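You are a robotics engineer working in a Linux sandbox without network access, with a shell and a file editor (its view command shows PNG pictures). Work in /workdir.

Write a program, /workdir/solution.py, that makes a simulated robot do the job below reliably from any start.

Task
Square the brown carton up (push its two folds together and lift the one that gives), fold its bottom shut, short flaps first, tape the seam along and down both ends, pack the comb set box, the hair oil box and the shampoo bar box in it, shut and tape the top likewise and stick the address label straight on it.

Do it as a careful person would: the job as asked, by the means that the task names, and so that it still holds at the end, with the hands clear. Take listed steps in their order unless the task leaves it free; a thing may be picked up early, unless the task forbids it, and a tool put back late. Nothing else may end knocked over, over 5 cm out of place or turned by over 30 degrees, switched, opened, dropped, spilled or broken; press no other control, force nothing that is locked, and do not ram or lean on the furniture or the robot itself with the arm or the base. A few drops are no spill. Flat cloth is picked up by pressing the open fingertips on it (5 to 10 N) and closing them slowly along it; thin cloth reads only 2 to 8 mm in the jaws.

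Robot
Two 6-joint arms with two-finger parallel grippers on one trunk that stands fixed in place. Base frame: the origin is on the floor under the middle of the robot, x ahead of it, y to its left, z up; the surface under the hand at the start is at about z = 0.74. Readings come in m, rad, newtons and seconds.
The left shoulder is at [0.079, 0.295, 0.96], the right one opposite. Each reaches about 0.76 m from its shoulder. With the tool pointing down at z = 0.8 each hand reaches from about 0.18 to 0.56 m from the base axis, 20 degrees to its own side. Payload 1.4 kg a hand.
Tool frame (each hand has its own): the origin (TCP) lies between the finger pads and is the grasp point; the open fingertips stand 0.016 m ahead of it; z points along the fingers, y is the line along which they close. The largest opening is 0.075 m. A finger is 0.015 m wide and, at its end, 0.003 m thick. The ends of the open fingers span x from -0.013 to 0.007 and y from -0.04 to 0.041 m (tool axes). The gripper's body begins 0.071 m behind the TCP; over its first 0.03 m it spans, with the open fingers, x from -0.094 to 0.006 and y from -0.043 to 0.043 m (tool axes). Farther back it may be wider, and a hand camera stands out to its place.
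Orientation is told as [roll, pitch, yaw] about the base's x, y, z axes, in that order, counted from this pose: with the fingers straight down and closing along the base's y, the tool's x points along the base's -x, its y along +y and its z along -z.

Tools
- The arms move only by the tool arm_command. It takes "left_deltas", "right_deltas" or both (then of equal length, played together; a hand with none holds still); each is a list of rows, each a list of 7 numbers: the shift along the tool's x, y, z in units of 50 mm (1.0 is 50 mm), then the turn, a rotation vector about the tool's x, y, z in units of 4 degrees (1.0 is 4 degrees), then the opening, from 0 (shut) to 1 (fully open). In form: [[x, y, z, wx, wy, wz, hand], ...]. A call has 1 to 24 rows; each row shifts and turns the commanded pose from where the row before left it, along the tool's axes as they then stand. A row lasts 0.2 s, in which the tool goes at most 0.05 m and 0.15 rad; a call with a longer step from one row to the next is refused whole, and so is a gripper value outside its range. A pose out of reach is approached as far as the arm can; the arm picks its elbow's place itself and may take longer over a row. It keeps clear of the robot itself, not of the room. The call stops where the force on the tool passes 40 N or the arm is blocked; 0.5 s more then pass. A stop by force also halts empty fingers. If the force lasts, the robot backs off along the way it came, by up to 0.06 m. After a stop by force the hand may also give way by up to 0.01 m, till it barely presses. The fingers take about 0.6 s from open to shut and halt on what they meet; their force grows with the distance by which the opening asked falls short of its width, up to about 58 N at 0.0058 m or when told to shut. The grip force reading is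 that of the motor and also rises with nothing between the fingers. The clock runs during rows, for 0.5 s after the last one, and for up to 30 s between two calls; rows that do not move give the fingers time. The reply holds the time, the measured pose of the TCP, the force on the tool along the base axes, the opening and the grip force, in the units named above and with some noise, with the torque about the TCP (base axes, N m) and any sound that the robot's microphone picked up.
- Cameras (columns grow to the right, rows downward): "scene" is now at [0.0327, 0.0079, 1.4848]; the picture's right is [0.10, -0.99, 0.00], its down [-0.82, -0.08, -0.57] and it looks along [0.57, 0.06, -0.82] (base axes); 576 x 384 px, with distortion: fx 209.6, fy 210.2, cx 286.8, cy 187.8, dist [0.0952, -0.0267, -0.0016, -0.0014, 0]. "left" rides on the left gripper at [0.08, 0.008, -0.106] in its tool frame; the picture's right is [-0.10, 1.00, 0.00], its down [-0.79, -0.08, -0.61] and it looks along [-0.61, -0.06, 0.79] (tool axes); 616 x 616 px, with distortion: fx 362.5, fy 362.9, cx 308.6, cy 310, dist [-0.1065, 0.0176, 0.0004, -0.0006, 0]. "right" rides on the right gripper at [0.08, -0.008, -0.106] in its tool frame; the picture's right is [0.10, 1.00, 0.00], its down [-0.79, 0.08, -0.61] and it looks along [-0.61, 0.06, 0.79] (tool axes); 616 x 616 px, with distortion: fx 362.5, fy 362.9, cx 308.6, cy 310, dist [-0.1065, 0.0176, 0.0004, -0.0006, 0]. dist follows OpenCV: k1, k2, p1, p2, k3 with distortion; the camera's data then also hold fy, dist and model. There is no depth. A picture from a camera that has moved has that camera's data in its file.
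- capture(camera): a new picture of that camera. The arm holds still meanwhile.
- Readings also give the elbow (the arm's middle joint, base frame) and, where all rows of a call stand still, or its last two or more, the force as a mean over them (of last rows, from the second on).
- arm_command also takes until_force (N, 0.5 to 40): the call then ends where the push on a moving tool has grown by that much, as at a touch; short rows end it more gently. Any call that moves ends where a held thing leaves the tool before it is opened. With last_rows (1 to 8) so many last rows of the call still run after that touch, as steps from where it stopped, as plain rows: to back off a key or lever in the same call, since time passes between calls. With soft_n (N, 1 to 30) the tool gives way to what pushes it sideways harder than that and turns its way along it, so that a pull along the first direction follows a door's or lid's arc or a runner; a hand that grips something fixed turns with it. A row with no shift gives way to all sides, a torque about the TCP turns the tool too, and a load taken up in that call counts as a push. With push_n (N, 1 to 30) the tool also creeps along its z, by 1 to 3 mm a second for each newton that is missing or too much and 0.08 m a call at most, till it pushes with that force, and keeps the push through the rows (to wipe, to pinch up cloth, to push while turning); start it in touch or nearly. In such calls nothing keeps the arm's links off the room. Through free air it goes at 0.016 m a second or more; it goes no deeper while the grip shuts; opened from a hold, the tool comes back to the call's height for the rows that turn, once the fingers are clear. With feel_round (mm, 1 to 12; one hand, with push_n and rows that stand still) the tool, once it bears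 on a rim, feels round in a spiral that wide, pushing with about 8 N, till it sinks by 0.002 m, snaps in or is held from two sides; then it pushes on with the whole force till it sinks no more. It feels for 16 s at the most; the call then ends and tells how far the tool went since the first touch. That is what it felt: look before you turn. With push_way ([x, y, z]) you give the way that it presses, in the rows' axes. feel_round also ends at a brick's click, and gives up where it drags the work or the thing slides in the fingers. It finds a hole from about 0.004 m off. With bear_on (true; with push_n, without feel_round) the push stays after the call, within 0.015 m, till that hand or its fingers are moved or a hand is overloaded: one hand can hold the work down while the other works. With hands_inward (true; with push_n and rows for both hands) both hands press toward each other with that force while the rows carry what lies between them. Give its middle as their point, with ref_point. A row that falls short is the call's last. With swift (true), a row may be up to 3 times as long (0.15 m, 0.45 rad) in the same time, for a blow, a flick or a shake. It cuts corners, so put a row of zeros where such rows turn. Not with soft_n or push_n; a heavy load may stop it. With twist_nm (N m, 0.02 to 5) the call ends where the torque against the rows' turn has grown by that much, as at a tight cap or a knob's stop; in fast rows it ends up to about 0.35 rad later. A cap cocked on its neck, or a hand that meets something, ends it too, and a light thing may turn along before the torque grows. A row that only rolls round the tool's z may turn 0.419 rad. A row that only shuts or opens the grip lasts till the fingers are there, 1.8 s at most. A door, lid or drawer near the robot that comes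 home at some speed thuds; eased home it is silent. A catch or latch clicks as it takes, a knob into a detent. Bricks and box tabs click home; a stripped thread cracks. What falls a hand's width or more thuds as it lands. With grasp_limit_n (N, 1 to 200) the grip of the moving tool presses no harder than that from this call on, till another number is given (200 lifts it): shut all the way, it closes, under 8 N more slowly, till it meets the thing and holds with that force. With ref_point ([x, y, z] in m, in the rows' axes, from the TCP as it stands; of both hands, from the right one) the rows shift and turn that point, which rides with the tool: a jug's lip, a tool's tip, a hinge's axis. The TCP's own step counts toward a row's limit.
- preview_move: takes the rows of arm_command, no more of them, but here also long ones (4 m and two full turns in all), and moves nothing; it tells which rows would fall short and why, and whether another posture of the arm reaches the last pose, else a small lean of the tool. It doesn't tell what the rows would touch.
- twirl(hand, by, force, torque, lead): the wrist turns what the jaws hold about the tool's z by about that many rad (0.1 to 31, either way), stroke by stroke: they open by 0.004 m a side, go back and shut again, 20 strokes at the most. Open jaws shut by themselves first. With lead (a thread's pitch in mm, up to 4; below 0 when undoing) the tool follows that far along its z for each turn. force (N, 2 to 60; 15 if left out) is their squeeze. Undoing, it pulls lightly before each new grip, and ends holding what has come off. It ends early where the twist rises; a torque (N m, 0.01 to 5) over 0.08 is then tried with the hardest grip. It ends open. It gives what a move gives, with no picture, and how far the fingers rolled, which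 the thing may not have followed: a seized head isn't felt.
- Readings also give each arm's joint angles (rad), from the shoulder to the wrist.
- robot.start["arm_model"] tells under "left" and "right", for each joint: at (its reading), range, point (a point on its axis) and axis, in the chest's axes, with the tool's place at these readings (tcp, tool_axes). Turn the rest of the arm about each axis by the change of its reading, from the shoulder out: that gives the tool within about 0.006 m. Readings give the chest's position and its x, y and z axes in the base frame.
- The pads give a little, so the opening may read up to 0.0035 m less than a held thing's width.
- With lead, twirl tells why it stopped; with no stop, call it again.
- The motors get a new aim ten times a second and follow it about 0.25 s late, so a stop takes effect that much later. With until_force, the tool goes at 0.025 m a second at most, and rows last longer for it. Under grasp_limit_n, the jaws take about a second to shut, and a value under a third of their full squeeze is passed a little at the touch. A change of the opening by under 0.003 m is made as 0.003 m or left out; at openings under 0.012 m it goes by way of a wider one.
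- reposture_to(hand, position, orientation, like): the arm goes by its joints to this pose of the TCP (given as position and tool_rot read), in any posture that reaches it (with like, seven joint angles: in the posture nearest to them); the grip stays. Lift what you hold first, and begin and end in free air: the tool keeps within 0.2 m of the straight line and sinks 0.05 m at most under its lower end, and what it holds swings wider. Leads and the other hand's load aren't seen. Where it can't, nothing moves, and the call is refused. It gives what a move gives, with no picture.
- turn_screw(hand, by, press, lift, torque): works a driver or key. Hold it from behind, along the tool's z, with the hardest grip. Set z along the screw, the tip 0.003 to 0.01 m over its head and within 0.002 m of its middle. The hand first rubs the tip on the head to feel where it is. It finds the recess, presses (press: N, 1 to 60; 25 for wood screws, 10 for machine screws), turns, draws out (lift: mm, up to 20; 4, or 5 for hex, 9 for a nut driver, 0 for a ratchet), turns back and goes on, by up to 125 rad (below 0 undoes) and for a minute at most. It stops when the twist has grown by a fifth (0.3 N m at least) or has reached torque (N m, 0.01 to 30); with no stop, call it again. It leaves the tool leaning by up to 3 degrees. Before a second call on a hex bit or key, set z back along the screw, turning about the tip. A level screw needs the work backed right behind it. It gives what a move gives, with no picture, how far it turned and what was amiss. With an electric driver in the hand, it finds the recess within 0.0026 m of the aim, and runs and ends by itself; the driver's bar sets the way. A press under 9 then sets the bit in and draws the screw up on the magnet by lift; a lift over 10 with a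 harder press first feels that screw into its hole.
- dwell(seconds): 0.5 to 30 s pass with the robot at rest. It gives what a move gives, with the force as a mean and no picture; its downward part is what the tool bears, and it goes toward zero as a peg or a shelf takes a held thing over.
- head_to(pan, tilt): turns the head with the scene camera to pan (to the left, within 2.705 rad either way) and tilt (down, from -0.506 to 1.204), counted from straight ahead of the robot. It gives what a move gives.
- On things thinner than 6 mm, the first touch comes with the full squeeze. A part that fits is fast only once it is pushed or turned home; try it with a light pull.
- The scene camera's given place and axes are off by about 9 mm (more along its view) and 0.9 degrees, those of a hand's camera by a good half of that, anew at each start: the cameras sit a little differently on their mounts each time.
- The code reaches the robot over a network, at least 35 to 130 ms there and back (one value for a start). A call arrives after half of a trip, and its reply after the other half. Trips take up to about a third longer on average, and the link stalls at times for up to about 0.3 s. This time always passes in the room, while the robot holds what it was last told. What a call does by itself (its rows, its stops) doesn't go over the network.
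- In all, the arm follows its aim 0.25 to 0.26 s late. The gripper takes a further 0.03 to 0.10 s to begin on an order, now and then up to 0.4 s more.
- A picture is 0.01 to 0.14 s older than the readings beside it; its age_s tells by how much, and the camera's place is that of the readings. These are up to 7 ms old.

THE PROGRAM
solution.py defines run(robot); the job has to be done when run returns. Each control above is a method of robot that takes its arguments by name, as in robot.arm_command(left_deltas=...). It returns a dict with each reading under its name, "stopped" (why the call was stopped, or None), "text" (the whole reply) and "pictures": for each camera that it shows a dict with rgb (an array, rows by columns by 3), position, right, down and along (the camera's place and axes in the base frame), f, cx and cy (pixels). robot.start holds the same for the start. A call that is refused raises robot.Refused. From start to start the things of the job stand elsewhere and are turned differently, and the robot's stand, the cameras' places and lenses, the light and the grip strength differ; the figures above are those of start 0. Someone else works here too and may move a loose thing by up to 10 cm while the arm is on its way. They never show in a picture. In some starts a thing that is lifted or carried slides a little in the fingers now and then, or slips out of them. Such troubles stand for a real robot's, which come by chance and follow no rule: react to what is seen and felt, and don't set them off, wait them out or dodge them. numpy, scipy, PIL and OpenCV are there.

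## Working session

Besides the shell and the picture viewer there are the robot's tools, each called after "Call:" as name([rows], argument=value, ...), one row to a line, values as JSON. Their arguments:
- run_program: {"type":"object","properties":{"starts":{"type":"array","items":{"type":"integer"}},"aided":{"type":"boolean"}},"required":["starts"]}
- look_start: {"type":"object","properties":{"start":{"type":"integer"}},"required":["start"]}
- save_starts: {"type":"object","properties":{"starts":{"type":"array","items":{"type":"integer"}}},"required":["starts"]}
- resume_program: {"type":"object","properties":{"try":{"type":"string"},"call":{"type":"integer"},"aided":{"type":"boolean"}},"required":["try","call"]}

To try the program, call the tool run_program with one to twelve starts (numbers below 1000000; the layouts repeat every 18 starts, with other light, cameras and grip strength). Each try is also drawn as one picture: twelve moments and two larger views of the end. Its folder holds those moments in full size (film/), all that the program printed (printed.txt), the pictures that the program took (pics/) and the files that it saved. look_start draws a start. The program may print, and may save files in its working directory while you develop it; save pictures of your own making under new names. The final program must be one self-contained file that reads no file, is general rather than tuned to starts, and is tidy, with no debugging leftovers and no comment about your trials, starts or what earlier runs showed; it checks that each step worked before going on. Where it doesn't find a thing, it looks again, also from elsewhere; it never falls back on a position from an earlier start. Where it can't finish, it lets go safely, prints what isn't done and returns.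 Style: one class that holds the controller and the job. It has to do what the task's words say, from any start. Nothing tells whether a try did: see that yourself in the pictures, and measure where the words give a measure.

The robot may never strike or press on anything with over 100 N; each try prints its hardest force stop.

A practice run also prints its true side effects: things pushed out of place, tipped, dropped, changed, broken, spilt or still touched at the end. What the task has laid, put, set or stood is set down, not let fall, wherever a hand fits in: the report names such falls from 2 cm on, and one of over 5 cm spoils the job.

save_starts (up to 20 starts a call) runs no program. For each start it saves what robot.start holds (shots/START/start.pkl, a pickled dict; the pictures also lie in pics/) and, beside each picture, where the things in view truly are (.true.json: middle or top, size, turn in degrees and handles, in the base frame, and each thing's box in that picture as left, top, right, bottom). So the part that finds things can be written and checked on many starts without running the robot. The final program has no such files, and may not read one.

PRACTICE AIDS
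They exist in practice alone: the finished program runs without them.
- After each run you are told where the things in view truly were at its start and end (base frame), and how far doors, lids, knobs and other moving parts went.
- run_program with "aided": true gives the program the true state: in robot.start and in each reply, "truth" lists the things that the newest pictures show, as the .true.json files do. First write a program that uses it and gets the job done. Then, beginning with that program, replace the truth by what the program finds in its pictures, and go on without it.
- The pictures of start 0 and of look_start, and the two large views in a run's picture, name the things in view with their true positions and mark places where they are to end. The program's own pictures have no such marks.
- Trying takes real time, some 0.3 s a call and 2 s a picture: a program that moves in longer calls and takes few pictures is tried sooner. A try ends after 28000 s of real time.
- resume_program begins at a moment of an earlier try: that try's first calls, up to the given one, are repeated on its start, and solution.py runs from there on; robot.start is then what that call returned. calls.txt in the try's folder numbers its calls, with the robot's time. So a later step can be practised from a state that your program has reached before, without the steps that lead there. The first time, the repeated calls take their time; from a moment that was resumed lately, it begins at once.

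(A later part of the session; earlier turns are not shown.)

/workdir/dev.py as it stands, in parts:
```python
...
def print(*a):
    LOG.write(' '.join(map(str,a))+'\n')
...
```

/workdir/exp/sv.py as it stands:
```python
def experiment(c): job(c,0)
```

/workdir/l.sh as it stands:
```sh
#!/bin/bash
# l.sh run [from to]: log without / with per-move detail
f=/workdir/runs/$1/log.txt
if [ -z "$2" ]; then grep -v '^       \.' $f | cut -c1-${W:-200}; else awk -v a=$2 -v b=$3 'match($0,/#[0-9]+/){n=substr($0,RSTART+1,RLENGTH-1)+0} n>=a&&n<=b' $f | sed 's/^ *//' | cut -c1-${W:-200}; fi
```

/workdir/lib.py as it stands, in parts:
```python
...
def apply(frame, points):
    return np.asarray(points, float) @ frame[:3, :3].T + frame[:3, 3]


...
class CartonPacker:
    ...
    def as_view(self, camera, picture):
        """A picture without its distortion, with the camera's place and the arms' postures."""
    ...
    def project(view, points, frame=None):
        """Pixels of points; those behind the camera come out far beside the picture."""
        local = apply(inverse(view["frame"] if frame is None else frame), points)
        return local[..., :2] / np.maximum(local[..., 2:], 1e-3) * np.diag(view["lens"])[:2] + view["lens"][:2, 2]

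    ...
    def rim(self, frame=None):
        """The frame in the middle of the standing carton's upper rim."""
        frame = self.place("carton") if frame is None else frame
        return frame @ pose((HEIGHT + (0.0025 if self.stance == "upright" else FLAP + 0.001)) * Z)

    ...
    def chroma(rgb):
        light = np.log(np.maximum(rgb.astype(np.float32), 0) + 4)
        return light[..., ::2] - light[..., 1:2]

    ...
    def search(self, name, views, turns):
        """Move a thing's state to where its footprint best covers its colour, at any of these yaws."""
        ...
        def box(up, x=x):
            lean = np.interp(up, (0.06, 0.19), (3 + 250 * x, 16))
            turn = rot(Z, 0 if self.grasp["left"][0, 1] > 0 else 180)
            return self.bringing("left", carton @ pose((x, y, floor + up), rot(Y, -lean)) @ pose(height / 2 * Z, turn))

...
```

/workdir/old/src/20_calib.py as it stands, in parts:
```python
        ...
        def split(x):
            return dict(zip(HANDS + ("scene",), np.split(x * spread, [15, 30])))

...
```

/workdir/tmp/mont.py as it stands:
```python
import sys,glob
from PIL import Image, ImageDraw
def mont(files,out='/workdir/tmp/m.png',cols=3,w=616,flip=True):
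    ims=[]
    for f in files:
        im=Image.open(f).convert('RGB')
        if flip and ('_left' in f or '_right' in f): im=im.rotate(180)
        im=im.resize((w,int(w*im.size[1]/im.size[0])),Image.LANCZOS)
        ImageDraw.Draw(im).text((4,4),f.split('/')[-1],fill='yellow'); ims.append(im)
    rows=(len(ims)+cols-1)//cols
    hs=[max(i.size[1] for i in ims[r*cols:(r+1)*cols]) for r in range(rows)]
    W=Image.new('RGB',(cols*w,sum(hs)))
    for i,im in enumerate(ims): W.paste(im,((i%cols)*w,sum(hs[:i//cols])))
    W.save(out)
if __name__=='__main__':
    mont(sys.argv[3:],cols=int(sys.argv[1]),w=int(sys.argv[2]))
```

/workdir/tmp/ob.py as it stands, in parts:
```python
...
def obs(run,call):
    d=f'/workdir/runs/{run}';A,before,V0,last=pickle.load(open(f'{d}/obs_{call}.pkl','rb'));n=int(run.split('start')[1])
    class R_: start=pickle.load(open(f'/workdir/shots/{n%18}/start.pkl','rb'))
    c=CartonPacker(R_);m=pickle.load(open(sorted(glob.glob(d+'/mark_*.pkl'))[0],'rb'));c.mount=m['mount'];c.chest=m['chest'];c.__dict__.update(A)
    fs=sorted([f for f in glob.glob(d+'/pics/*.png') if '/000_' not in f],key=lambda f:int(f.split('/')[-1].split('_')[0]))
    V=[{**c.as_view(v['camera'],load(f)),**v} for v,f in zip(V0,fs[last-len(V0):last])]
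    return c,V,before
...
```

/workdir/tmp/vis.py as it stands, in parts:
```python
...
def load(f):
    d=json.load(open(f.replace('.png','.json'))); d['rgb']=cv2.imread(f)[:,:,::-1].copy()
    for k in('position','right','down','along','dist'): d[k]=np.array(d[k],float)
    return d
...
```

```bash
cd /workdir && W=220 ./l.sh 076_start25 522 568; ls runs/076_start25; cat runs/076_start25/printed.txt | head -20
```

```text
SEE #522 p139 carton q [0.79] [ 0.442 -0.046] -0.4 [92.  0.  1.  2. -0.] TRUE W=88 bb=90 bt=1 fb=90 ft=1 lb=97 rb=96 off [-3. -2.] 0.6 tilt 90
=== MARK 6 at call 522 t=780 cpu=82
SEE #528 p142 comb set box q [0.94] [0.38  0.275] -0.1  off [-5.  3.] -0.1 tilt 0
DO #528 whole 0.00 along=0.00239 lean=18.9 tilt=1.26 
.#529 take_box+8 l miss [-1.  0.  0.] F [ 0. -0. -0.] w 60
glance #533 p145 comb set box q [0.81] [0.379 0.276] 0.2  off [-6.  4.] 0.2 tilt 0
.#534 take_box+10 l miss [-3. -1. -1.] F [-0. -0. -1.] w 60
.#537 take_box+12 l miss [-5. -0. -0.] F [-0. -0. -2.] w 60
.#542 take_box+14 l miss [ 1. -0. -1.] F [-0.  0.  0.] w 54
.#544 take_box+18 l miss [-2. -0. -1.] F [-0.  1.  5.] w 47
.#546 stow_box+14 l miss [-4.  0. -2.] F [-1.  1. -0.] w 47
.#551 stow_box+16 l miss [-3.  1. -2.] F [ 0. -0. -2.] w 47
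.#552 stow_box+17 l miss [-4.  1.  3.] F [ 1. -1. -3.] w 47
.#554 stow_box+22 l miss [-3.  1. -7.] F [-1.  1.  4.] w 55
~#555 stow_box+25 heard: crack
.#555 stow_box+25 l miss [ 2. -4. 18.] F [ 0. -1. -7.] w 38
.#556 stow_box+26 l miss [-5. -8. 20.] F [ 3. -0. -5.] w 38
.#557 stow_box+27 l miss [-3.  1. -3.] F [-1.  0.  3.] w 38
.#558 stow_box+28 l miss [-4. -0. -5.] F [-1.  1.  3.] w 38
~#560 withdraw+4 heard: thud, thud
SEE #564 p148 carton q [0.79] [ 0.467 -0.046] -0.8 [92.  2.  1.  2. -0.] TRUE W=88 bb=90 bt=1 fb=90 ft=1 lb=94 rb=91 off [-3. -0.] 0.2 tilt 90
.#565 is_packed+3 l miss [-4. -1.  3.] F [-0.  1. -1.] w 75
PACKED #567 comb set box 0.0
calls.txt
film
film.png
log.txt
mark_0.pkl
mark_1.pkl
mark_2.pkl
mark_3.pkl
mark_4.pkl
mark_5.pkl
mark_6.pkl
obs_101.pkl
obs_107.pkl
obs_113.pkl
obs_127.pkl
obs_133.pkl
obs_160.pkl
obs_166.pkl
obs_182.pkl
obs_187.pkl
obs_207.pkl
obs_212.pkl
obs_234.pkl
obs_240.pkl
obs_253.pkl
obs_278.pkl
obs_283.pkl
obs_290.pkl
obs_314.pkl
obs_320.pkl
obs_334.pkl
obs_340.pkl
obs_346.pkl
obs_361.pkl
obs_396.pkl
obs_402.pkl
obs_417.pkl
obs_423.pkl
obs_429.pkl
obs_444.pkl
obs_491.pkl
obs_504.pkl
obs_522.pkl
obs_528.pkl
obs_533.pkl
obs_564.pkl
obs_585.pkl
obs_594.pkl
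obs_615.pkl
obs_624.pkl
obs_645.pkl
obs_654.pkl
obs_67.pkl
obs_675.pkl
obs_684.pkl
obs_72.pkl
pics
printed.txt
solution.py
```

```bash
cd /workdir && W=200 ./l.sh 076_start28 522 572; W=200 ./l.sh 076_start20 428 463 | head -24
```

```text
SEE #522 p136 comb set box q [0.91] [0.229 0.251] -2.9  off [-3.  2.] 0.1 tilt 0
DO #522 whole 0.09 along=0.000848 lean=21.6 tilt=7.55 
.#523 take_box+8 l miss [-0.  0. -3.] F [-0. -1. -1.] w 62
glance #527 p139 comb set box q [0.89] [0.227 0.251] -3.1  off [-5.  2.] -0.1 tilt 0
.#528 take_box+10 l miss [-2.  1. -2.] F [-0. -1. -3.] w 62
.#533 take_box+12 l miss [-2.  0.  1.] F [-0. -1. -7.] w 62
.#538 take_box+14 l miss [-1.  0.  0.] F [-0. -1. -8.] w 54
.#540 take_box+18 l miss [1. 0. 1.] F [0. 0. 3.] w 48
.#542 stow_box+14 l miss [-3. -2. -5.] F [ 0. -0.  0.] w 48
.#546 stow_box+16 l miss [-2.  1. -3.] F [ 0. -0. -1.] w 48
.#547 stow_box+17 l miss [-1.  0. 15.] F [ 3. -3. -7.] w 48
.#549 stow_box+22 l miss [-2.  1. -7.] F [-1.  1.  4.] w 55
~#550 stow_box+25 heard: crack
.#550 stow_box+25 l miss [ 2. -4. 15.] F [ 1. -2. -6.] w 40
.#551 stow_box+26 l miss [ 1. -6. 17.] F [ 3. -1. -4.] w 40
.#552 stow_box+27 l miss [-2.  3. -5.] F [-1.  1.  3.] w 40
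.#553 stow_box+28 l miss [-1.  2. -5.] F [-1.  1.  3.] w 40
~#555 withdraw+4 heard: thud
SEE #559 p142 carton q [0.76] [ 0.464 -0.064] -0.1 [90.  4.  4.  3.  0.] TRUE W=90 bb=90 fb=90 ft=1 lb=91 rb=91 off [-4.  1.] -0.1 tilt 90
.#560 is_packed+3 l miss [11.  1. 62.] F [  3.  -3. -18.] w 75
PACKED #562 comb set box 0.0
SEE #568 p146 comb set box q [0.0, 0.28, 0.62, 0.82] [0.229 0.214] 58.4  off [-3.  4.] -3.6 tilt 0
.#569 draw_box+8 l miss [-0. -0. -1.] F [-1. -1. -2.] w 0
.#428 take_box+8 l miss [-2. -0. -1.] F [ 0. -1. -3.] w 60
glance #432 p127 comb set box q [0.9] [0.335 0.202] 1.5  off [-1.  0.] -0.5 tilt 0
.#433 take_box+10 l miss [-2. -0. -0.] F [ 0. -1. -4.] w 60
.#438 take_box+12 l miss [-2.  1. -0.] F [ 0. -0. -4.] w 60
.#442 take_box+14 l miss [ 0. -0. -1.] F [ 0. -0. -1.] w 54
#444 STOP take_box+18 stopped in row 4 (left hand): the held thing left the tool; the commanded pose is now the measured one [] {'left': 0.005, 'right': 0.001}
Trouble in trying to pack the comb set box: the arms were stopped (stopped in row 4 (left hand): the held thing left the tool; the commanded pose is now the measured one).
.#445 back_off+6 l miss [-0. -0. -0.] F [-0.  0.  0.] w 17 r miss [-0.  0.  0.] F [-0. -0.  0.] w 75
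.#446 back_off+12 l miss [0. 1. 0.] F [-0.  0.  3.] w 0
.#447 back_off+12 r miss [31. -6.  2.] F [-1. -2.  4.] w 75
DO #448 lay('left',) 0.00 x=0.335 y=0.202 yaw=1.54 
.#449 lay+6 l miss [-1.  1. -1.] F [ 0.  0. -3.] w 0
.#450 lay+7 l miss [-1.  1.  0.] F [ 1. -0. -4.] w 0
.#451 lay+9 l miss [-1.  1. 18.] F [  3.  -2. -22.] w 0
.#452 lay+12 l miss [-1.  1. 20.] F [  4.  -3. -24.] w 0
.#454 lay+14 l miss [3. 3. 3.] F [-0. -0.  1.] w 60
SEE #460 p130 carton q [0.79] [ 0.431 -0.046] 1.1 [93.  4.  1.  1. -1.] TRUE W=88 bb=90 bt=1 fb=90 ft=1 lb=97 rb=95 off [-1. -4.] 0.1 tilt 90
.#461 is_packed+3 l miss [-2.  1.  3.] F [-0.  0. -1.] w 75
PACKED #463 comb set box 0.0
```

```bash
cd /workdir && cat v.sh; ls runs/076_start18/film; tail -8 runs/076_start18/calls.txt | cut -c1-200
```

```text
#!/bin/bash
# v.sh cols width items...  ; item = pic number (14), fN = film moment, 'hands' = all hand pics, 'scenes'; RUN=dir to choose the run
d=${RUN:-$(ls -d /workdir/runs/* | tail -1)}; c=$1; w=$2; shift 2; rm -f /workdir/tmp/m.png; fs=()
for i in "$@"; do
 case $i in
  f*) fs+=($d/film/$(printf %02d ${i#f})_*.png);;
  p*) fs+=($(ls $d/pics/*.png | grep -v /000_ | sort -t/ -k1,1V | sort -V | sed -n "${i#p}p"));;
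  hands) fs+=($(ls $d/pics/*_left.png $d/pics/*_right.png 2>/dev/null| grep -v /000_));;
  scenes) fs+=($(ls $d/pics/*_scene.png | grep -v /000_));;
  *) fs+=($(ls $d/pics/$(printf %03d $i)_*.png));;
 esac
done
python3 /workdir/tmp/mont.py $c $w "${fs[@]}"
00_0s.png
01_23s.png
02_56s.png
03_124s.png
04_165s.png
05_229s.png
06_297s.png
07_369s.png
08_429s.png
09_503s.png
10_532s.png
11_605s.png
380 585.3 s arm_command
381 586.5 s arm_command
382 587.4 s arm_command
383 588.6 s arm_command
384 592.6 s arm_command
385 593.5 s reposture_to
386 599.1 s arm_command
387 604.8 s arm_command
```

View /workdir/runs/076_start18/film/11_605s.png

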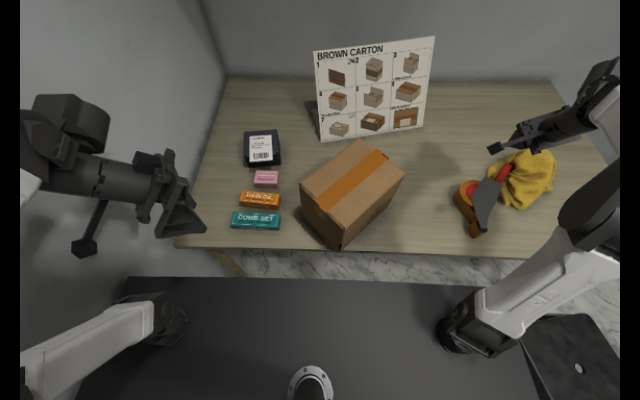

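```bash
cd /workdir && W=190 ./l.sh 076_start19 | awk '/MARK 9/{f=1} f' | grep -v "~#" | head -42; W=190 ./l.sh 076_start20 | awk '/MARK 10/{f=1} f' | grep -v "~#" | head -12
```

```text
=== MARK 9 at call 571 t=854 cpu=100
 DO #571 slide_standing 0.00 x=0.38 y=-0.26 yaw=-13.9 left=2.54 right=23.9 
    glance #578 p160 carton q [0.66] [ 0.412 -0.061] -2.8 [92.  2.  1.  2. -0.] TRUE W=88 bb=90 bt=1 fb=90 ft=1 lb=90 rb=90 off [-5. -2.] 0.2 tilt 90
  SEE #593 p163 carton q [0.76] [ 0.381 -0.255] -18.2 [92.  4. -1.  1.  3.] TRUE W=88 bb=90 bt=1 fb=90 ft=1 lb=90 rb=90 off [-7. -0.] -0.2 tilt 90
 DO #593 bend_flap('left', 46) 0.00 along=0.01 tilt=28 
    glance #598 p166 carton q [0.76] [ 0.381 -0.255] -18.2 [92.  4. -1.  1.  3.] TRUE W=88 bb=90 bt=1 fb=90 ft=1 lb=90 rb=90 off [-7. -0.] -0.2 tilt 90
  SEE #618 p169 carton q [0.83] [ 0.382 -0.257] -18.2 [92.  4. 22.  1.  5.] TRUE W=88 bb=90 bt=1 fb=90 ft=1 lb=90 lt=22 rb=90 off [-7. -2.] -0.2 tilt 90
 DO #618 bend_flap('right', 46) 0.00 along=0.01 tilt=28 
    glance #623 p172 carton q [0.83] [ 0.382 -0.257] -18.2 [92.  4. 22.  1.  5.] TRUE W=88 bb=90 bt=1 fb=90 ft=1 lb=90 lt=22 rb=90 off [-7. -2.] -0.2 tilt 90
  SEE #643 p175 carton q [0.83] [ 0.38  -0.255] -17.9 [92.  4. 23.  1. 24.] TRUE W=88 bb=90 bt=1 fb=90 ft=1 lb=90 lt=22 rb=90 rt=22 off [-6. -1.] -0.9 tilt 90
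 DO #643 shut_near 0.03 tilt=80.1 
    glance #649 p178 carton q [0.76] [ 0.38  -0.255] -17.9 [92.  4. 23.  1. 24.] TRUE W=88 bb=90 bt=1 fb=90 ft=1 lb=90 lt=22 rb=90 rt=22 off [-6. -1.] -0.9 tilt 90
    glance #662 p181 carton q [0.73] [ 0.38  -0.255] -17.9 [92.  4. 96.  1. 92.] TRUE W=88 bb=90 fb=90 lb=90 lt=99 rb=90 rt=102 off [-6. -1.] -0.9 tilt 90
  SEE #685 p184 carton q [0.92] [ 0.379 -0.255] -19.1 [92. 52. 98.  1. 94.] TRUE W=88 bb=90 bt=44 fb=90 lb=90 lt=99 rb=90 rt=89 off [-7. -1.] -0.1 tilt 90
 DO #685 shut_far 0.00 tilt=80.7 lean=15.4 
    glance #690 p187 carton q [0.9] [ 0.379 -0.255] -19.1 [92. 52. 98.  1. 94.] TRUE W=88 bb=90 bt=44 fb=90 lb=90 lt=99 rb=90 rt=89 off [-7. -1.] -0.1 tilt 90
    glance #697 p190 carton q [0.75] [ 0.379 -0.255] -19.1 [92. 90. 98.  1. 94.] TRUE W=88 bb=90 bt=90 fb=90 lb=90 lt=99 rb=90 rt=90 off [-7. -1.] -0.1 tilt 90
  SEE #723 p193 carton q [0.81] [ 0.376 -0.253] -17.4 [ 92.  54. 101.  90.  95.] TRUE W=88 bb=90 bt=53 fb=90 ft=46 lb=90 lt=99 rb=90 rt=89 off [-6. -2.] -0.4 tilt 90
=== MARK 10 at call 723 t=1122 cpu=164
 DO #723 slide_standing 2.67 x=0.426 y=-0.108 yaw=41.5 left=-2.53 right=29.1 right-body=2.1@clamp+4 right-reach=0.5@slide_standing+14
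    glance #729 p196 carton q [0.6] [ 0.376 -0.253] -17.4 [ 92.  54. 101.  90.  95.] TRUE W=88 bb=90 bt=53 fb=90 ft=46 lb=90 lt=99 rb=90 rt=89 off [-6. -2.] -0.4 tilt 90
  SEE #745 p199 carton q [0.93] [ 0.425 -0.109] 40.8 [93. 56. 98. 47. 94.] TRUE W=88 bb=90 bt=53 fb=90 ft=46 lb=90 lt=98 rb=90 rt=89 off [-2. -2.] -0.2 tilt 90
  SEE #751 p202 gun q [0.93] [ 0.354 -0.497] 35.0  off [-8.  0.] -1.0 tilt 0
    glance #757 p205 gun q [0.82] [ 0.354 -0.498] 35.0  off [-8. -1.] -1.0 tilt 0
 DO #765 tape_seam 0.41 midway=-0.045 slope=89 arms=0.4@lead+1
    glance #770 p208 carton q [0.89] [ 0.425 -0.109] 40.8 [93. 56. 98. 47. 94.] TRUE W=88 bb=90 bt=53 fb=90 ft=46 lb=90 lt=98 rb=90 rt=89 off [-2. -2.] -0.2 tilt 90
 DO #801 lay('right',) 0.00 x=0.354 y=-0.498 yaw=35 
  SEE #816 p211 carton q [0.57, 0.6, 0.57, 0.0, 0.18, 0.0] [ 0.423 -0.109] 41.0 [ 92. -16. 107.  90.  94.] TRUE W=88 bb=90 bt=90 fb=90 ft=90 lb=90 lt=98 rb=90 rt=90 off [-3. -2.] -0.0 tilt 9
  SEE #822 p214 gun q [0.96] [ 0.356 -0.5  ] 34.0  off [-8. -1.] -0.0 tilt 0
    glance #828 p217 gun q [0.83] [ 0.356 -0.5  ] 33.8  off [-8. -1.] -0.2 tilt 0
 DO #841 tape_seam 0.29 midway=-0.045 slope=89 arms=0.3@lead+1
    glance #846 p220 carton q [0.02] [ 0.44  -0.102] 50.7 [101. -16. 109.  52.  95.] TRUE W=88 bb=90 bt=90 fb=90 ft=90 lb=90 lt=98 rb=90 rt=90 off [14.  4.] 9.7 tilt 90
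Trouble in trying to tape the seam: the carton has been moved.
 DO #850 lay('right',) 0.00 x=0.356 y=-0.5 yaw=33.8 
  SEE #862 p223 carton q [0.61, 0.59, 0.0, 0.0, 0.0, 0.0] [ 0.423 -0.109] 40.9 [ 92. -14. 114.  90.  98.] TRUE W=88 bb=90 bt=90 fb=90 ft=90 lb=90 lt=98 rb=90 rt=90 off [-3. -2.] -0.1 tilt 90
  SEE #868 p226 gun q [0.96] [ 0.359 -0.5  ] 33.7  off [-7. -0.] -0.3 tilt 0
    glance #874 p229 gun q [0.83] [ 0.358 -0.501] 33.4  off [-8. -1.] -0.6 tilt 0
 DO #884 tape_seam 0.29 midway=-0.045 slope=89 arms=0.3@lead+1
    glance #889 p232 carton q [0.32] [ 0.423 -0.109] 40.9 [ 92. -14. 114.  90.  98.] TRUE W=88 bb=90 bt=90 fb=90 ft=90 lb=90 lt=98 rb=90 rt=90 off [-3. -2.] -0.1 tilt 90
 DO #922 lay('right',) 0.00 x=0.358 y=-0.501 yaw=33.4 
  SEE #936 p235 carton q [0.59, 0.62, 0.61, 0.0, 0.18, 0.0] [ 0.425 -0.109] 40.2 [ 92. -14. 109.  90. 105.] TRUE W=88 bb=90 bt=90 fb=90 ft=90 lb=90 lt=98 rb=90 rt=90 off [-4. -1.] -0.8 tilt 
  SEE #942 p238 gun q [0.96] [ 0.359 -0.502] 32.3  off [-8. -0.] -0.7 tilt 0
=== MARK 10 at call 751 t=1142 cpu=148
 DO #751 slide_standing 19.29 x=0.438 y=-0.0753 yaw=47.2 left=-9.65 right=56.5 right-body=19.2@clamp+9
Trouble in trying to tape the seam: there is no room for it.
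  SEE #759 p206 carton q [0.87] [ 0.344 -0.201] -11.1 [93. 50. 89. 47. 87.] TRUE W=88 bb=90 bt=53 fb=90 ft=46 lb=90 lt=99 rb=90 rt=89 off [-3. -3.] -0.1 tilt 90
 DO #759 slide_standing 19.17 x=0.439 y=-0.0757 yaw=47.2 left=-14.9 right=56.5 right-body=19.1@clamp+9
Trouble in trying to tape the seam: there is no room for it.
  SEE #767 p209 carton q [0.85] [ 0.344 -0.201] -11.1 [93. 50. 88. 47. 88.] TRUE W=88 bb=90 bt=53 fb=90 ft=46 lb=90 lt=99 rb=90 rt=89 off [-3. -3.] -0.1 tilt 90
 DO #767 slide_standing 19.15 x=0.439 y=-0.0757 yaw=47.2 left=-14.9 right=56.5 right-body=19.1@clamp+9
Trouble in trying to tape the seam: there is no room for it.
  SEE #775 p212 carton q [0.89] [ 0.343 -0.201] -11.0 [92. 52. 90. 47. 88.] TRUE W=88 bb=90 bt=53 fb=90 ft=46 lb=90 lt=99 rb=90 rt=89 off [-3. -4.] -0.0 tilt 90
 DO #775 slide_standing 19.30 x=0.438 y=-0.0749 yaw=47.3 left=-11.2 right=56.5 right-body=19.2@clamp+9
Trouble in trying to tape the seam: there is no room for it.
```

```bash
cd /workdir && for s in 24 23; do W=190 ./l.sh 076_start$s | awk '/MARK 10/{f=1} f' | grep -E "SEE.*carton|~#" | cut -c1-150 | awk '/heard/{printf "%s %s;", $2,$4; next} {print "\n"$0}' | head -12; done; grep -hE "DO .* slide_standing" runs/076_start*/log.txt | cut -c1-150 | awk '{print $2,$4,$5,$6,$7,$10,$11}' | awk '$2<15' | tr '\n' ';' | cut -c1-3000
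```

```text
  SEE #824 p214 carton q [0.87] [ 0.447 -0.073] 47.9 [92. 54. 98. 43. 94.] TRUE W=88 bb=90 bt=53 fb=90 ft=42 lb=90 lt=98 rb=90 rt=89 off [3. 0.] -0.1 
tape_seam+27 rip;tape_seam+28 snap,;lead+1 rip;lead+1 rip;lead+1 rip;lead+1 rip,;lead+1 rip,;tape_seam+38 rip;lead+1 rip,;tape_seam+42 rip;tape_seam+42 snap;
  SEE #904 p226 carton q [0.58, 0.62, 0.62, 0.0, 0.19, 0.0] [ 0.444 -0.073] 48.8 [ 92. -20. 113.  90.  94.] TRUE W=88 bb=90 bt=90 fb=90 ft=90 lb=90 lt
tape_seam+27 rip;tape_seam+28 snap,;lead+1 rip;lead+1 rip;lead+1 rip;lead+1 rip,;lead+1 rip,;tape_seam+38 rip;lead+1 rip,;tape_seam+42 snap;
  SEE #983 p238 carton q [0.58, 0.62, 0.62, 0.0, 0.19, 0.0] [ 0.445 -0.073] 48.3 [ 92. -20. 106.  90. 103.] TRUE W=88 bb=90 bt=90 fb=90 ft=90 lb=90 lt
tape_seam+27 rip;tape_seam+28 snap,;lead+1 rip;lead+1 rip;lead+1 rip;lead+1 rip,;lead+1 rip,;tape_seam+38 rip;lead+1 rip,;tape_seam+42 snap;
  SEE #1060 p250 carton q [0.58, 0.63, 0.62, 0.0, 0.18, 0.0] [ 0.447 -0.073] 47.8 [ 92. -20. 106.  90. 107.] TRUE W=88 bb=90 bt=90 fb=90 ft=90 lb=90 l
tape_seam+27 rip;tape_seam+28 snap,;lead+1 rip;lead+1 rip;lead+1 rip;lead+1 rip,;lead+1 rip,;tape_seam+38 rip;lead+1 rip,;tape_seam+42 rip;tape_seam+42 snap;
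  SEE #1139 p262 carton q [0.63, 0.62, 0.63, 0.0, 0.22, 0.0] [ 0.449 -0.072] 46.9 [ 92. -20. 106.  90.  93.] TRUE W=88 bb=90 bt=90 fb=90 ft=90 lb=90 l
tape_seam+27 rip;tape_seam+28 snap,;lead+1 rip;lead+1 rip;lead+1 rip;lead+1 rip,;lead+1 rip,;tape_seam+38 rip;lead+1 rip,;tape_seam+42 rip,;tape_seam+42 snap;
  SEE #1215 p274 carton q [0.62, 0.65] [ 0.452 -0.072] 45.9 [ 92. -20. 105.  90.  98.] TRUE W=88 bb=90 bt=90 fb=90 ft=90 lb=90 lt=98 rb=90 rt=90 off [

  SEE #747 p193 carton q [0.87] [ 0.437 -0.065] 48.1 [92. 58. 99. 43. 96.] TRUE W=88 bb=90 bt=53 fb=90 ft=41 lb=90 lt=98 rb=90 rt=89 off [ 2. -1.] 0.1
tape_seam+27 rip;tape_seam+28 snap,;lead+1 rip;lead+1 rip;lead+1 rip;lead+1 rip,;lead+1 rip,;tape_seam+38 rip;lead+1 rip,;tape_seam+42 rip;tape_seam+42 snap;
  SEE #823 p205 carton q [0.88] [ 0.435 -0.064] 48.3 [ 92.  90. 112.  90.  92.] TRUE W=88 bb=90 bt=90 fb=90 ft=90 lb=90 lt=98 rb=90 rt=90 off [-0.  1.
tape_seam+27 rip;tape_seam+28 snap,;lead+1 rip;lead+1 rip;lead+1 rip;lead+1 rip,;lead+1 rip,;tape_seam+38 rip;lead+1 rip,;tape_seam+42 rip;tape_seam+42 snap;
  SEE #909 p221 carton q [0.61, 0.64, 0.64, 0.64, 0.19, 0.18] [ 0.436 -0.064] 47.9 [ 92. -18. 113.  90.  94.] TRUE W=88 bb=90 bt=90 fb=90 ft=90 lb=90 
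tape_seam+27 rip;tape_seam+28 snap,;lead+1 rip;lead+1 rip;lead+1 rip;lead+1 rip,;lead+1 rip,;tape_seam+38 rip;lead+1 rip,;tape_seam+42 rip;tape_seam+42 snap;
  SEE #989 p233 carton q [0.84] [ 0.436 -0.064] 47.9 [92. 90. 92. 90. 95.] TRUE W=88 bb=90 bt=90 fb=90 ft=90 lb=90 lt=98 rb=90 rt=90 off [-1.  2.] -0.
tape_seam+27 rip;tape_seam+28 snap,;lead+1 rip;lead+1 rip;lead+1 rip;lead+1 rip,;lead+1 rip,;tape_seam+38 rip;lead+1 rip,;tape_seam+42 rip;tape_seam+42 snap;
  SEE #1073 p249 carton q [0.9] [ 0.438 -0.063] 47.6 [92. 90. 92. 90. 92.] TRUE W=88 bb=90 bt=90 fb=90 ft=90 lb=90 lt=98 rb=90 rt=90 off [1. 1.] 0.6 t

  SEE #1111 p262 carton q [0.84] [ 0.438 -0.063] 47.6 [92. 90. 94. 90. 94.] TRUE W=88 bb=90 bt=90 fb=90 ft=90 lb=90 lt=98 rb=90 rt=90 off [0. 1.] 0.6 
#304 0.00 x=0.412 y=-0.105 yaw=42.6  ;#309 0.00 x=0.443 y=-0.0677 yaw=47.7  ;#571 0.00 x=0.38 y=-0.26 yaw=-13.9  ;#723 2.67 x=0.426 y=-0.108 yaw=41.5 right-body=2.1@clamp+4 right-reach=0.5@slide_standing+14;#980 0.00 x=0.431 y=-0.112 yaw=43.1  ;#301 0.00 x=0.426 y=-0.0921 yaw=44.6  ;#603 0.32 x=0.347 y=-0.203 yaw=-5.04 carton-table=0.3@slide_standing+11 ;#286 0.00 x=0.414 y=-0.0807 yaw=49.4  ;#564 0.34 x=0.347 y=-0.199 yaw=-4.78 carton-table=0.3@slide_standing+11 ;#726 11.03 x=0.425 y=-0.0751 yaw=45.1 right-body=11.0@clamp+9 ;#734 10.95 x=0.425 y=-0.0751 yaw=45.1 right-body=10.9@clamp+9 ;#742 11.11 x=0.425 y=-0.0751 yaw=45.1 right-body=11.1@clamp+9 ;#750 11.04 x=0.425 y=-0.0751 yaw=45.1 right-body=11.0@clamp+9 ;#758 11.01 x=0.425 y=-0.0751 yaw=45.1 right-body=11.0@clamp+9 ;#286 0.00 x=0.426 y=-0.0718 yaw=47  ;#542 0.00 x=0.544 y=-0.103 yaw=10.1  ;#624 0.00 x=0.44 y=-0.11 yaw=13  ;#726 0.00 x=0.432 y=-0.0651 yaw=48.8  ;#294 0.00 x=0.433 y=-0.0792 yaw=46.6  ;#600 0.96 x=0.383 y=-0.254 yaw=-11.3 carton-table=1.0@slide_standing+11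 ;#621 1.00 x=0.382 y=-0.254 yaw=-11.4 carton-table=1.0@slide_standing+11 ;#700 0.00 x=0.441 y=-0.111 yaw=12.8  ;#803 0.01 x=0.445 y=-0.074 yaw=47.5  ;#314 0.00 x=0.425 y=-0.065 yaw=47.6  ;#396 0.00 x=0.425 y=-0.065 yaw=47.6  ;#303 0.00 x=0.421 y=-0.0696 yaw=46.9  ;#334 0.00 x=0.421 y=-0.0696 yaw=46.9  ;#306 0.01 x=0.427 y=-0.067 yaw=47.4  ;#581 0.00 x=0.337 y=-0.0132 yaw=-3.4  ;#605 0.00 x=0.337 y=-0.0132 yaw=-3.4  ;#629 0.00 x=0.362 y=-0.0105 yaw=0.657  ;#653 1.38 x=0.319 y=-0.0148 yaw=-1.25 carton-leaflet=1.4@slide_standing+9 ;#316 0.00 x=0.412 y=-0.105 yaw=42.6  ;#455 0.00 x=0.42 y=-0.04 yaw=5  ;#560 0.00 x=0.482 y=-0.0458 yaw=1.49  ;#632 0.00 x=0.355 y=-0.207 yaw=-5.21  ;#306 0.00 x=0.427 y=-0.0796 yaw=47.2  ;#462 0.00 x=0.424 y=-0.0466 yaw=5.09  ;
```

```bash
cd /workdir && W=170 ./l.sh 076_start23 773 812; W=170 ./l.sh 076_start23 340 350; RUN=runs/076_start23 ./v.sh 3 480 p206 p208 p209
```

```text
glance #773 p202 carton q [0.86] [ 0.437 -0.065] 48.1 [92. 58. 99. 43. 96.] TRUE W=88 bb=90 bt=53 fb=90 ft=41 lb=90 lt=98 rb=90 rt=89 off [ 2. -1.] 0.1 tilt 90
.#774 tape_seam+20 l miss [-1. -3. -2.] F [-0.  0. -1.] w 75
.#779 tape_seam+22 l miss [-1.  3.  3.] F [  1.  -2. -17.] w 59
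.#781 tape_seam+23 r miss [3. 2. 1.] F [-0. -0. -0.] w 22
.#782 tape_seam+24 r miss [-2. -2. -0.] F [ 2.  1. -2.] w 22
.#787 tape_seam+26 r miss [-1. -1. -2.] F [-0.  0.  1.] w 22
~#788 tape_seam+27 heard: rip
.#788 tape_seam+27 l miss [-1.  2.  3.] F [  4.  -4. -16.] w 60 r miss [-9.  7. -2.] F [-5.  4.  1.] w 22
~#789 tape_seam+28 heard: snap, rip
.#789 tape_seam+28 r miss [-9.  6. -4.] F [-5.  3.  1.] w 22
.#790 tape_seam+29 l miss [-2.  3.  3.] F [  2.  -2. -16.] w 60 r miss [-3.  1.  0.] F [-0.  0.  1.] w 22
.#791 tape_seam+30 r miss [ 3. -1.  1.] F [ 0.  0. -0.] w 22
~#792 lead+1 heard: rip
.#792 lead+1 r miss [ 0. -2. -1.] F [ 0.  0. -6.] w 22
~#793 lead+1 heard: rip
.#793 lead+1 r miss [-3.  1. -0.] F [-0.  1. -7.] w 22
~#794 lead+1 heard: rip
.#794 lead+1 r miss [-1.  1.  0.] F [-0.  1. -7.] w 22
.#795 tape_seam+33 l miss [-1.  0. -1.] F [-0.  1.  1.] w 0
.#796 tape_seam+34 l miss [ 0. -1.  4.] F [-0.  0. -0.] w 0
.#797 tape_seam+35 l miss [-1. -1. -0.] F [ -0.   1. -11.] w 0
~#798 lead+1 heard: rip, rip
.#798 lead+1 r miss [-2.  2. -2.] F [-3.  0. -4.] w 22
~#799 lead+1 heard: rip, rip
.#799 lead+1 r miss [-1.  4. -2.] F [-3.  0. -5.] w 22
.#800 lead+1 r miss [-3.  5. -1.] F [ 2. -0. -1.] w 22
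~#801 tape_seam+38 heard: rip
.#801 tape_seam+38 l miss [-2.  0. -1.] F [ -3.   3. -12.] w 0 r miss [-1.  0. -2.] F [ 6. -4. -1.] w 22
~#802 lead+1 heard: rip, snap, rip
.#802 lead+1 r miss [-2. -0. -2.] F [ 6. -4. -1.] w 22
~#803 tape_seam+42 heard: rip
.#803 tape_seam+42 r miss [-2. -2. -3.] F [ 3. -3.  0.] w 22
~#804 tape_seam+42 heard: snap
.#804 tape_seam+42 r miss [ 0. -1.  3.] F [ 4. -2. -3.] w 22
.#805 tape_seam+45 l miss [-1. -0. -0.] F [ -0.   0. -13.] w 0 r miss [-1.  1. -1.] F [-2. -1.  1.] w 22
.#806 tape_seam+46 r miss [ 0. -1. -2.] F [-4. -1.  3.] w 22
.#807 tape_seam+47 l miss [-4.  1. -9.] F [0. 1. 1.] w 0
DO #808 lay('right',) 0.00 x=0.341 y=-0.523 yaw=42.7 
.#811 lay+6 r miss [ 4. -0.  1.] F [-0. -1.  1.] w 22
.#812 lay+7 r miss [2. 2. 1.] F [ 0. -0. -0.] w 22
.#340 tape_seam+24 r miss [-3. -1. -1.] F [0. 0. 1.] w 22
.#345 tape_seam+26 r miss [-0. -1.  1.] F [ 1.  0. -0.] w 22
.#346 tape_seam+27 l miss [0. 4. 4.] F [  4.  -4. -16.] w 60 r miss [-10.   7.  -1.] F [-4.  4.  0.] w 22
~#347 tape_seam+28 heard: rip
.#347 tape_seam+28 r miss [-11.   5.  -3.] F [-4.  4.  1.] w 22
.#348 tape_seam+29 l miss [-2.  4.  4.] F [  1.  -1. -16.] w 60 r miss [-4.  1.  1.] F [-0.  0.  0.] w 22
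.#349 tape_seam+30 r miss [ 3. -1.  3.] F [ 0.  0. -0.] w 22
~#350 lead+1 heard: rip
.#350 lead+1 r miss [-2. -3. -0.] F [ 1.  1. -7.] w 22
```

View /workdir/tmp/m.png

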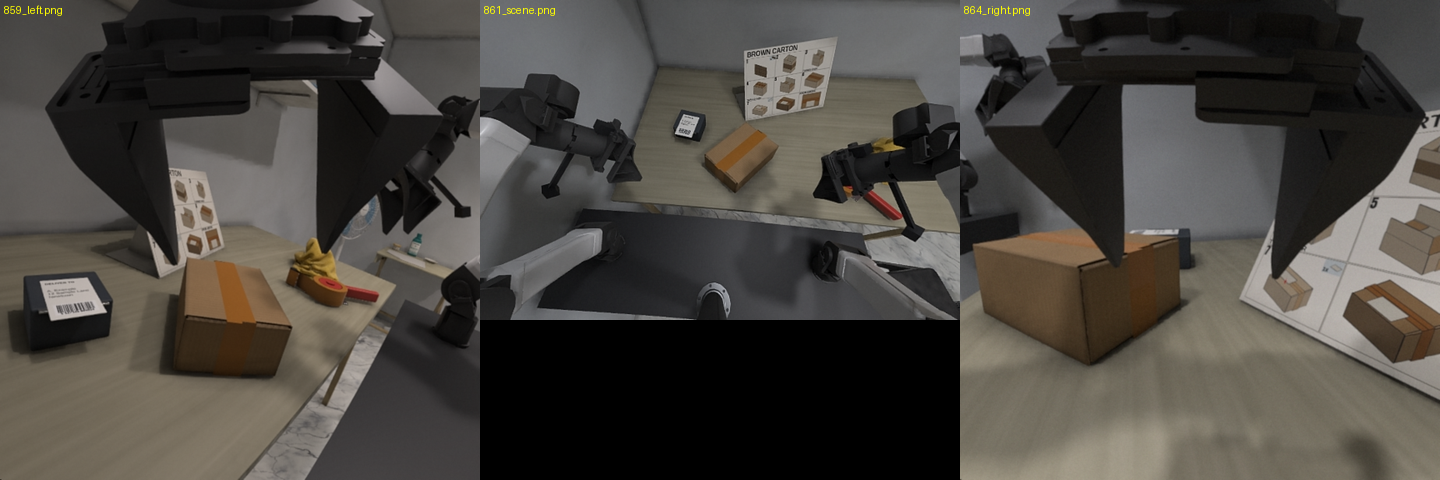

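```bash
cd /workdir && python3 - <<'EOF'
import glob,cv2,numpy as np
fs=sorted([f for f in glob.glob('runs/076_start23/pics/*.png') if '/000_' not in f],key=lambda f:int(f.split('/')[-1].split('_')[0]))
out=[]
for n,box in((106,None),(109,None),(206,(250,300,460,510)),(209,(110,270,320,480))):
    im=cv2.imread(fs[n-1])[::-1,::-1]
    if box: im=im[box[1]:box[3],box[0]:box[2]]
    im=np.clip((im/255.)**.7*300,0,255).astype(np.uint8)
    out.append(cv2.resize(im,(400,400),interpolation=cv2.INTER_AREA if not box else cv2.INTER_CUBIC))
cv2.imwrite('tmp/m.png',np.hstack(out))
EOF
grep -n "def chroma" -A8 src/*.py | cut -c1-170; grep -n "def share" -A22 src/*.py | cut -c1-170
```

```text
src/25_things.py:77:    def chroma(rgb):
src/25_things.py-78-        light = np.log(np.maximum(rgb.astype(np.float32), 0) + 4)
src/25_things.py-79-        return light[..., ::2] - light[..., 1:2]
src/25_things.py-80-
src/25_things.py-81-    def balance(self, views):
src/25_things.py-82-        """Find each camera's cast, from where greys, the table and the carton lie among its colours."""
src/25_things.py-83-        casts = np.stack(np.meshgrid(np.arange(-12, 25), np.arange(-36, -3), indexing="ij"), -1).reshape(-1, 2)
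src/25_things.py-84-        for camera in CAMERAS:
src/25_things.py-85-            rgb = np.vstack([cv2.blur(v["rgb"], (3, 3))[::3, ::3].reshape(-1, 3) for v in views if v["camera"] == camera])
src/25_things.py:91:    def share(self, view, rgb, colours):
src/25_things.py-92-        """How much nearer (0 to 1) pixel values are to these colours than to any other."""
src/25_things.py-93-        if colours == ("white",):
src/25_things.py-94-            if "white" not in view:
src/25_things.py-95-                sample = view["rgb"][::4, ::4]
src/25_things.py-96-                table = sample[self.share(view, sample, ("table",)) > 0.7, 1]
src/25_things.py-97-                view["white"] = 1.12 * np.percentile(table, 70) if len(table) > 50 else 130
src/25_things.py-98-            return np.minimum(self.share(view, rgb, ("grey",)), np.clip(0.5 + 1.5 * (rgb[..., 1] / view["white"] - 1), 0, 1))
src/25_things.py-99-        chroma = self.chroma(rgb) - self.table_colour[view["camera"]].astype(np.float32)
src/25_things.py-100-        if colours == ("brown",):
src/25_things.py-101-            # The carton's dark inside, lit by its own walls, is more strongly coloured.
src/25_things.py-102-            chroma *= np.clip(rgb[..., 1:2] / np.float32(42), 0.6, 1)
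src/25_things.py-103-        nearest = [np.inf, np.inf]
src/25_things.py-104-        for colour, samples in COLOURS.items():
src/25_things.py-105-            for u, v in samples:
src/25_things.py-106-                distance = np.hypot(chroma[..., 0] - u, chroma[..., 1] - v)
src/25_things.py-107-                nearest[colour in colours] = np.minimum(nearest[colour in colours], distance)
src/25_things.py-108-        return nearest[0] / (nearest[0] + nearest[1])
src/25_things.py-109-
src/25_things.py-110-    def clear_of_robot(self, view):
src/25_things.py-111-        """Mask of the pixels that the robot does not hide."""
src/25_things.py-112-        if "clear" not in view:
src/25_things.py-113-            rim = np.vstack([np.linspace(a, b, 20) for a, b in itertools.combinations(CORNERS[1::2], 2)])
```

View /workdir/tmp/m.png

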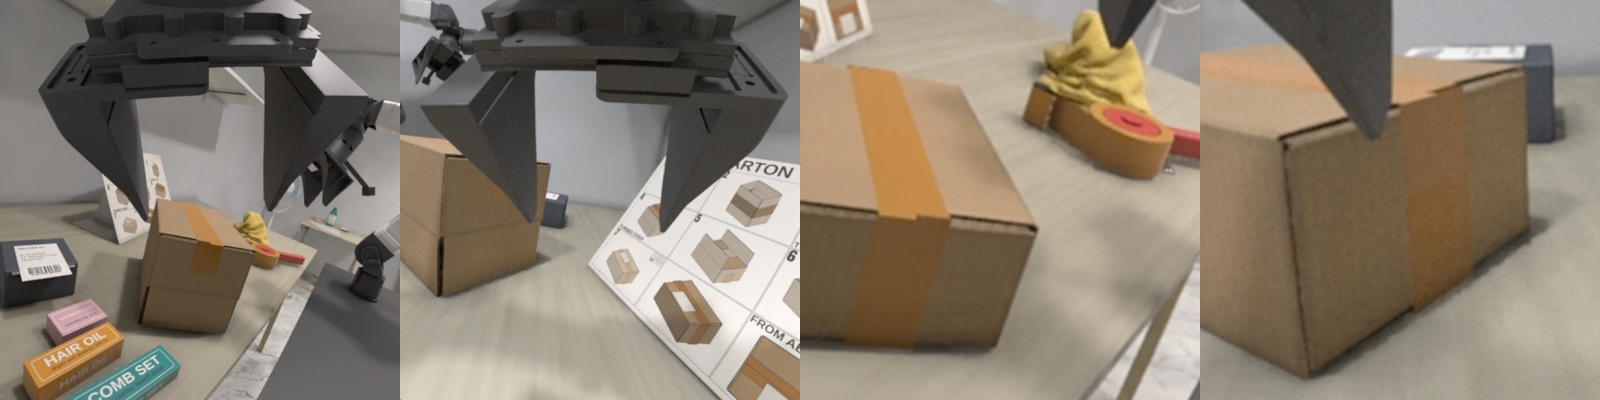

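```bash
cd /workdir/tmp && cat > g5.py <<'EOF'
from ob import *
for s in (23,19,20,21,24,25,27,28,29,31):
  run=f'076_start{s}';L=open(f'/workdir/runs/{run}/log.txt').read().split('\n')
  fs=sorted([f for f in glob.glob(f'/workdir/runs/{run}/pics/*.png') if '/000_' not in f],key=lambda f:int(f.split('/')[-1].split('_')[0]))
  for i,l in enumerate(L):
    if l.startswith('  TAPE'):
        p=int(re.search(r' p(\d+)',l)[1]);call=int(re.search(r'#(\d+)',[x for x in L[:i] if 'SEE' in x and 'carton' in x][-1])[1])
        c,V,b=obs(run,call);v=c.as_view('right',load(fs[p-1]));rim=c.rim()
        xs=np.arange(-.06,.061,.01);P=np.array([[(x,-.123,z) for x in xs] for z in(-.015,-.025,-.035)])
        px=c.project(v,apply(rim,P));im=cv2.blur(v['rgb'].astype(np.float32),(3,3))
        rgb=im[px[...,1].round().astype(int),px[...,0].round().astype(int)].mean(0);ch=c.chroma(rgb)
        print(s,call,c.stance[:3],px[1,6].round(),rgb[1].round(),rgb[6].round(),(ch[:,0]*100).round().astype(int),(ch[:,1]*-100).round().astype(int))
EOF
python3 g5.py | cut -c1-200
```

```text
23 381 ups [452. 342.] [60. 46. 29.] [29. 28. 25.] [26 26 21 16 15  6  5  5  4  6  3  3 20] [43 42 33 23 19 11  9  3  5  5  5  5 25]
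23 823 upr [383. 271.] [60. 45. 28.] [74. 49. 28.] [26 26 25 26 37 38 39 38 39 26 26 26 25] [42 43 41 42 52 53 50 52 52 42 41 41 41]
23 989 upr [378. 264.] [61. 46. 29.] [73. 49. 28.] [26 25 25 26 38 38 38 38 38 25 26 25 26] [41 41 42 44 52 53 51 53 53 42 42 41 40]
23 1073 upr [375. 268.] [65. 49. 31.] [76. 51. 30.] [26 25 25 26 38 38 37 37 38 25 25 25 26] [42 42 42 42 51 50 49 50 50 42 40 42 41]
23 1111 upr [370. 266.] [63. 48. 30.] [76. 51. 30.] [26 25 26 25 37 37 38 38 37 26 26 25 25] [43 43 42 42 51 49 48 49 50 42 42 43 42]
19 401 ups [468. 351.] [69. 53. 33.] [59. 47. 32.] [24 24 24 24 25 21 22 19 12  4  3  2  2] [42 43 43 42 42 37 33 28 19 10  8  6  6]
20 393 ups [461. 324.] [74. 55. 33.] [80. 52. 26.] [26 27 26 27 42 41 41 41 36 22 18  9  7] [49 49 50 49 66 65 62 62 52 38 32 20 15]
21 379 ups [439. 407.] [33. 31. 25.] [31. 30. 26.] [ 6  6  5  3  3  4  4  4  3  3 17 24 24] [19 20 18 14 12 13 14 14 14 14 33 49 48]
24 391 ups [445. 339.] [73. 55. 32.] [53. 41. 27.] [25 26 25 26 37 33 24 11  9  5  4  5  4] [48 50 51 50 57 51 36 23 16 16 14 14 13]
25 491 ups [458. 310.] [68. 54. 33.] [74. 49. 24.] [22 23 22 23 37 37 38 35 29 12  4  3  1] [43 44 45 44 65 62 63 58 45 25 15 12 11]
27 428 ups [441. 379.] [39. 33. 25.] [34. 30. 24.] [20 17 15 15 13 11 12 12 12 12 14 34 33] [32 25 26 24 21 18 18 17 18 18 20 51 56]
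28 484 ups [436. 381.] [34. 28. 19.] [37. 31. 24.] [18 19 17 17 15 15 16 15 15 16 30 36 36] [34 32 30 25 25 23 23 25 24 23 44 58 58]
29 417 ups [454. 317.] [61. 49. 31.] [58. 43. 25.] [21 20 20 20 35 35 29 22 12 -1 -2 -3 -3] [42 42 42 41 60 58 47 36 22  9  7  5  5]
31 406 ups [446. 334.] [71. 56. 33.] [51. 40. 26.] [23 23 24 23 37 32 23 17  3  5  6  3  2] [45 48 48 47 59 46 37 28 21 15 10  9  9]
```

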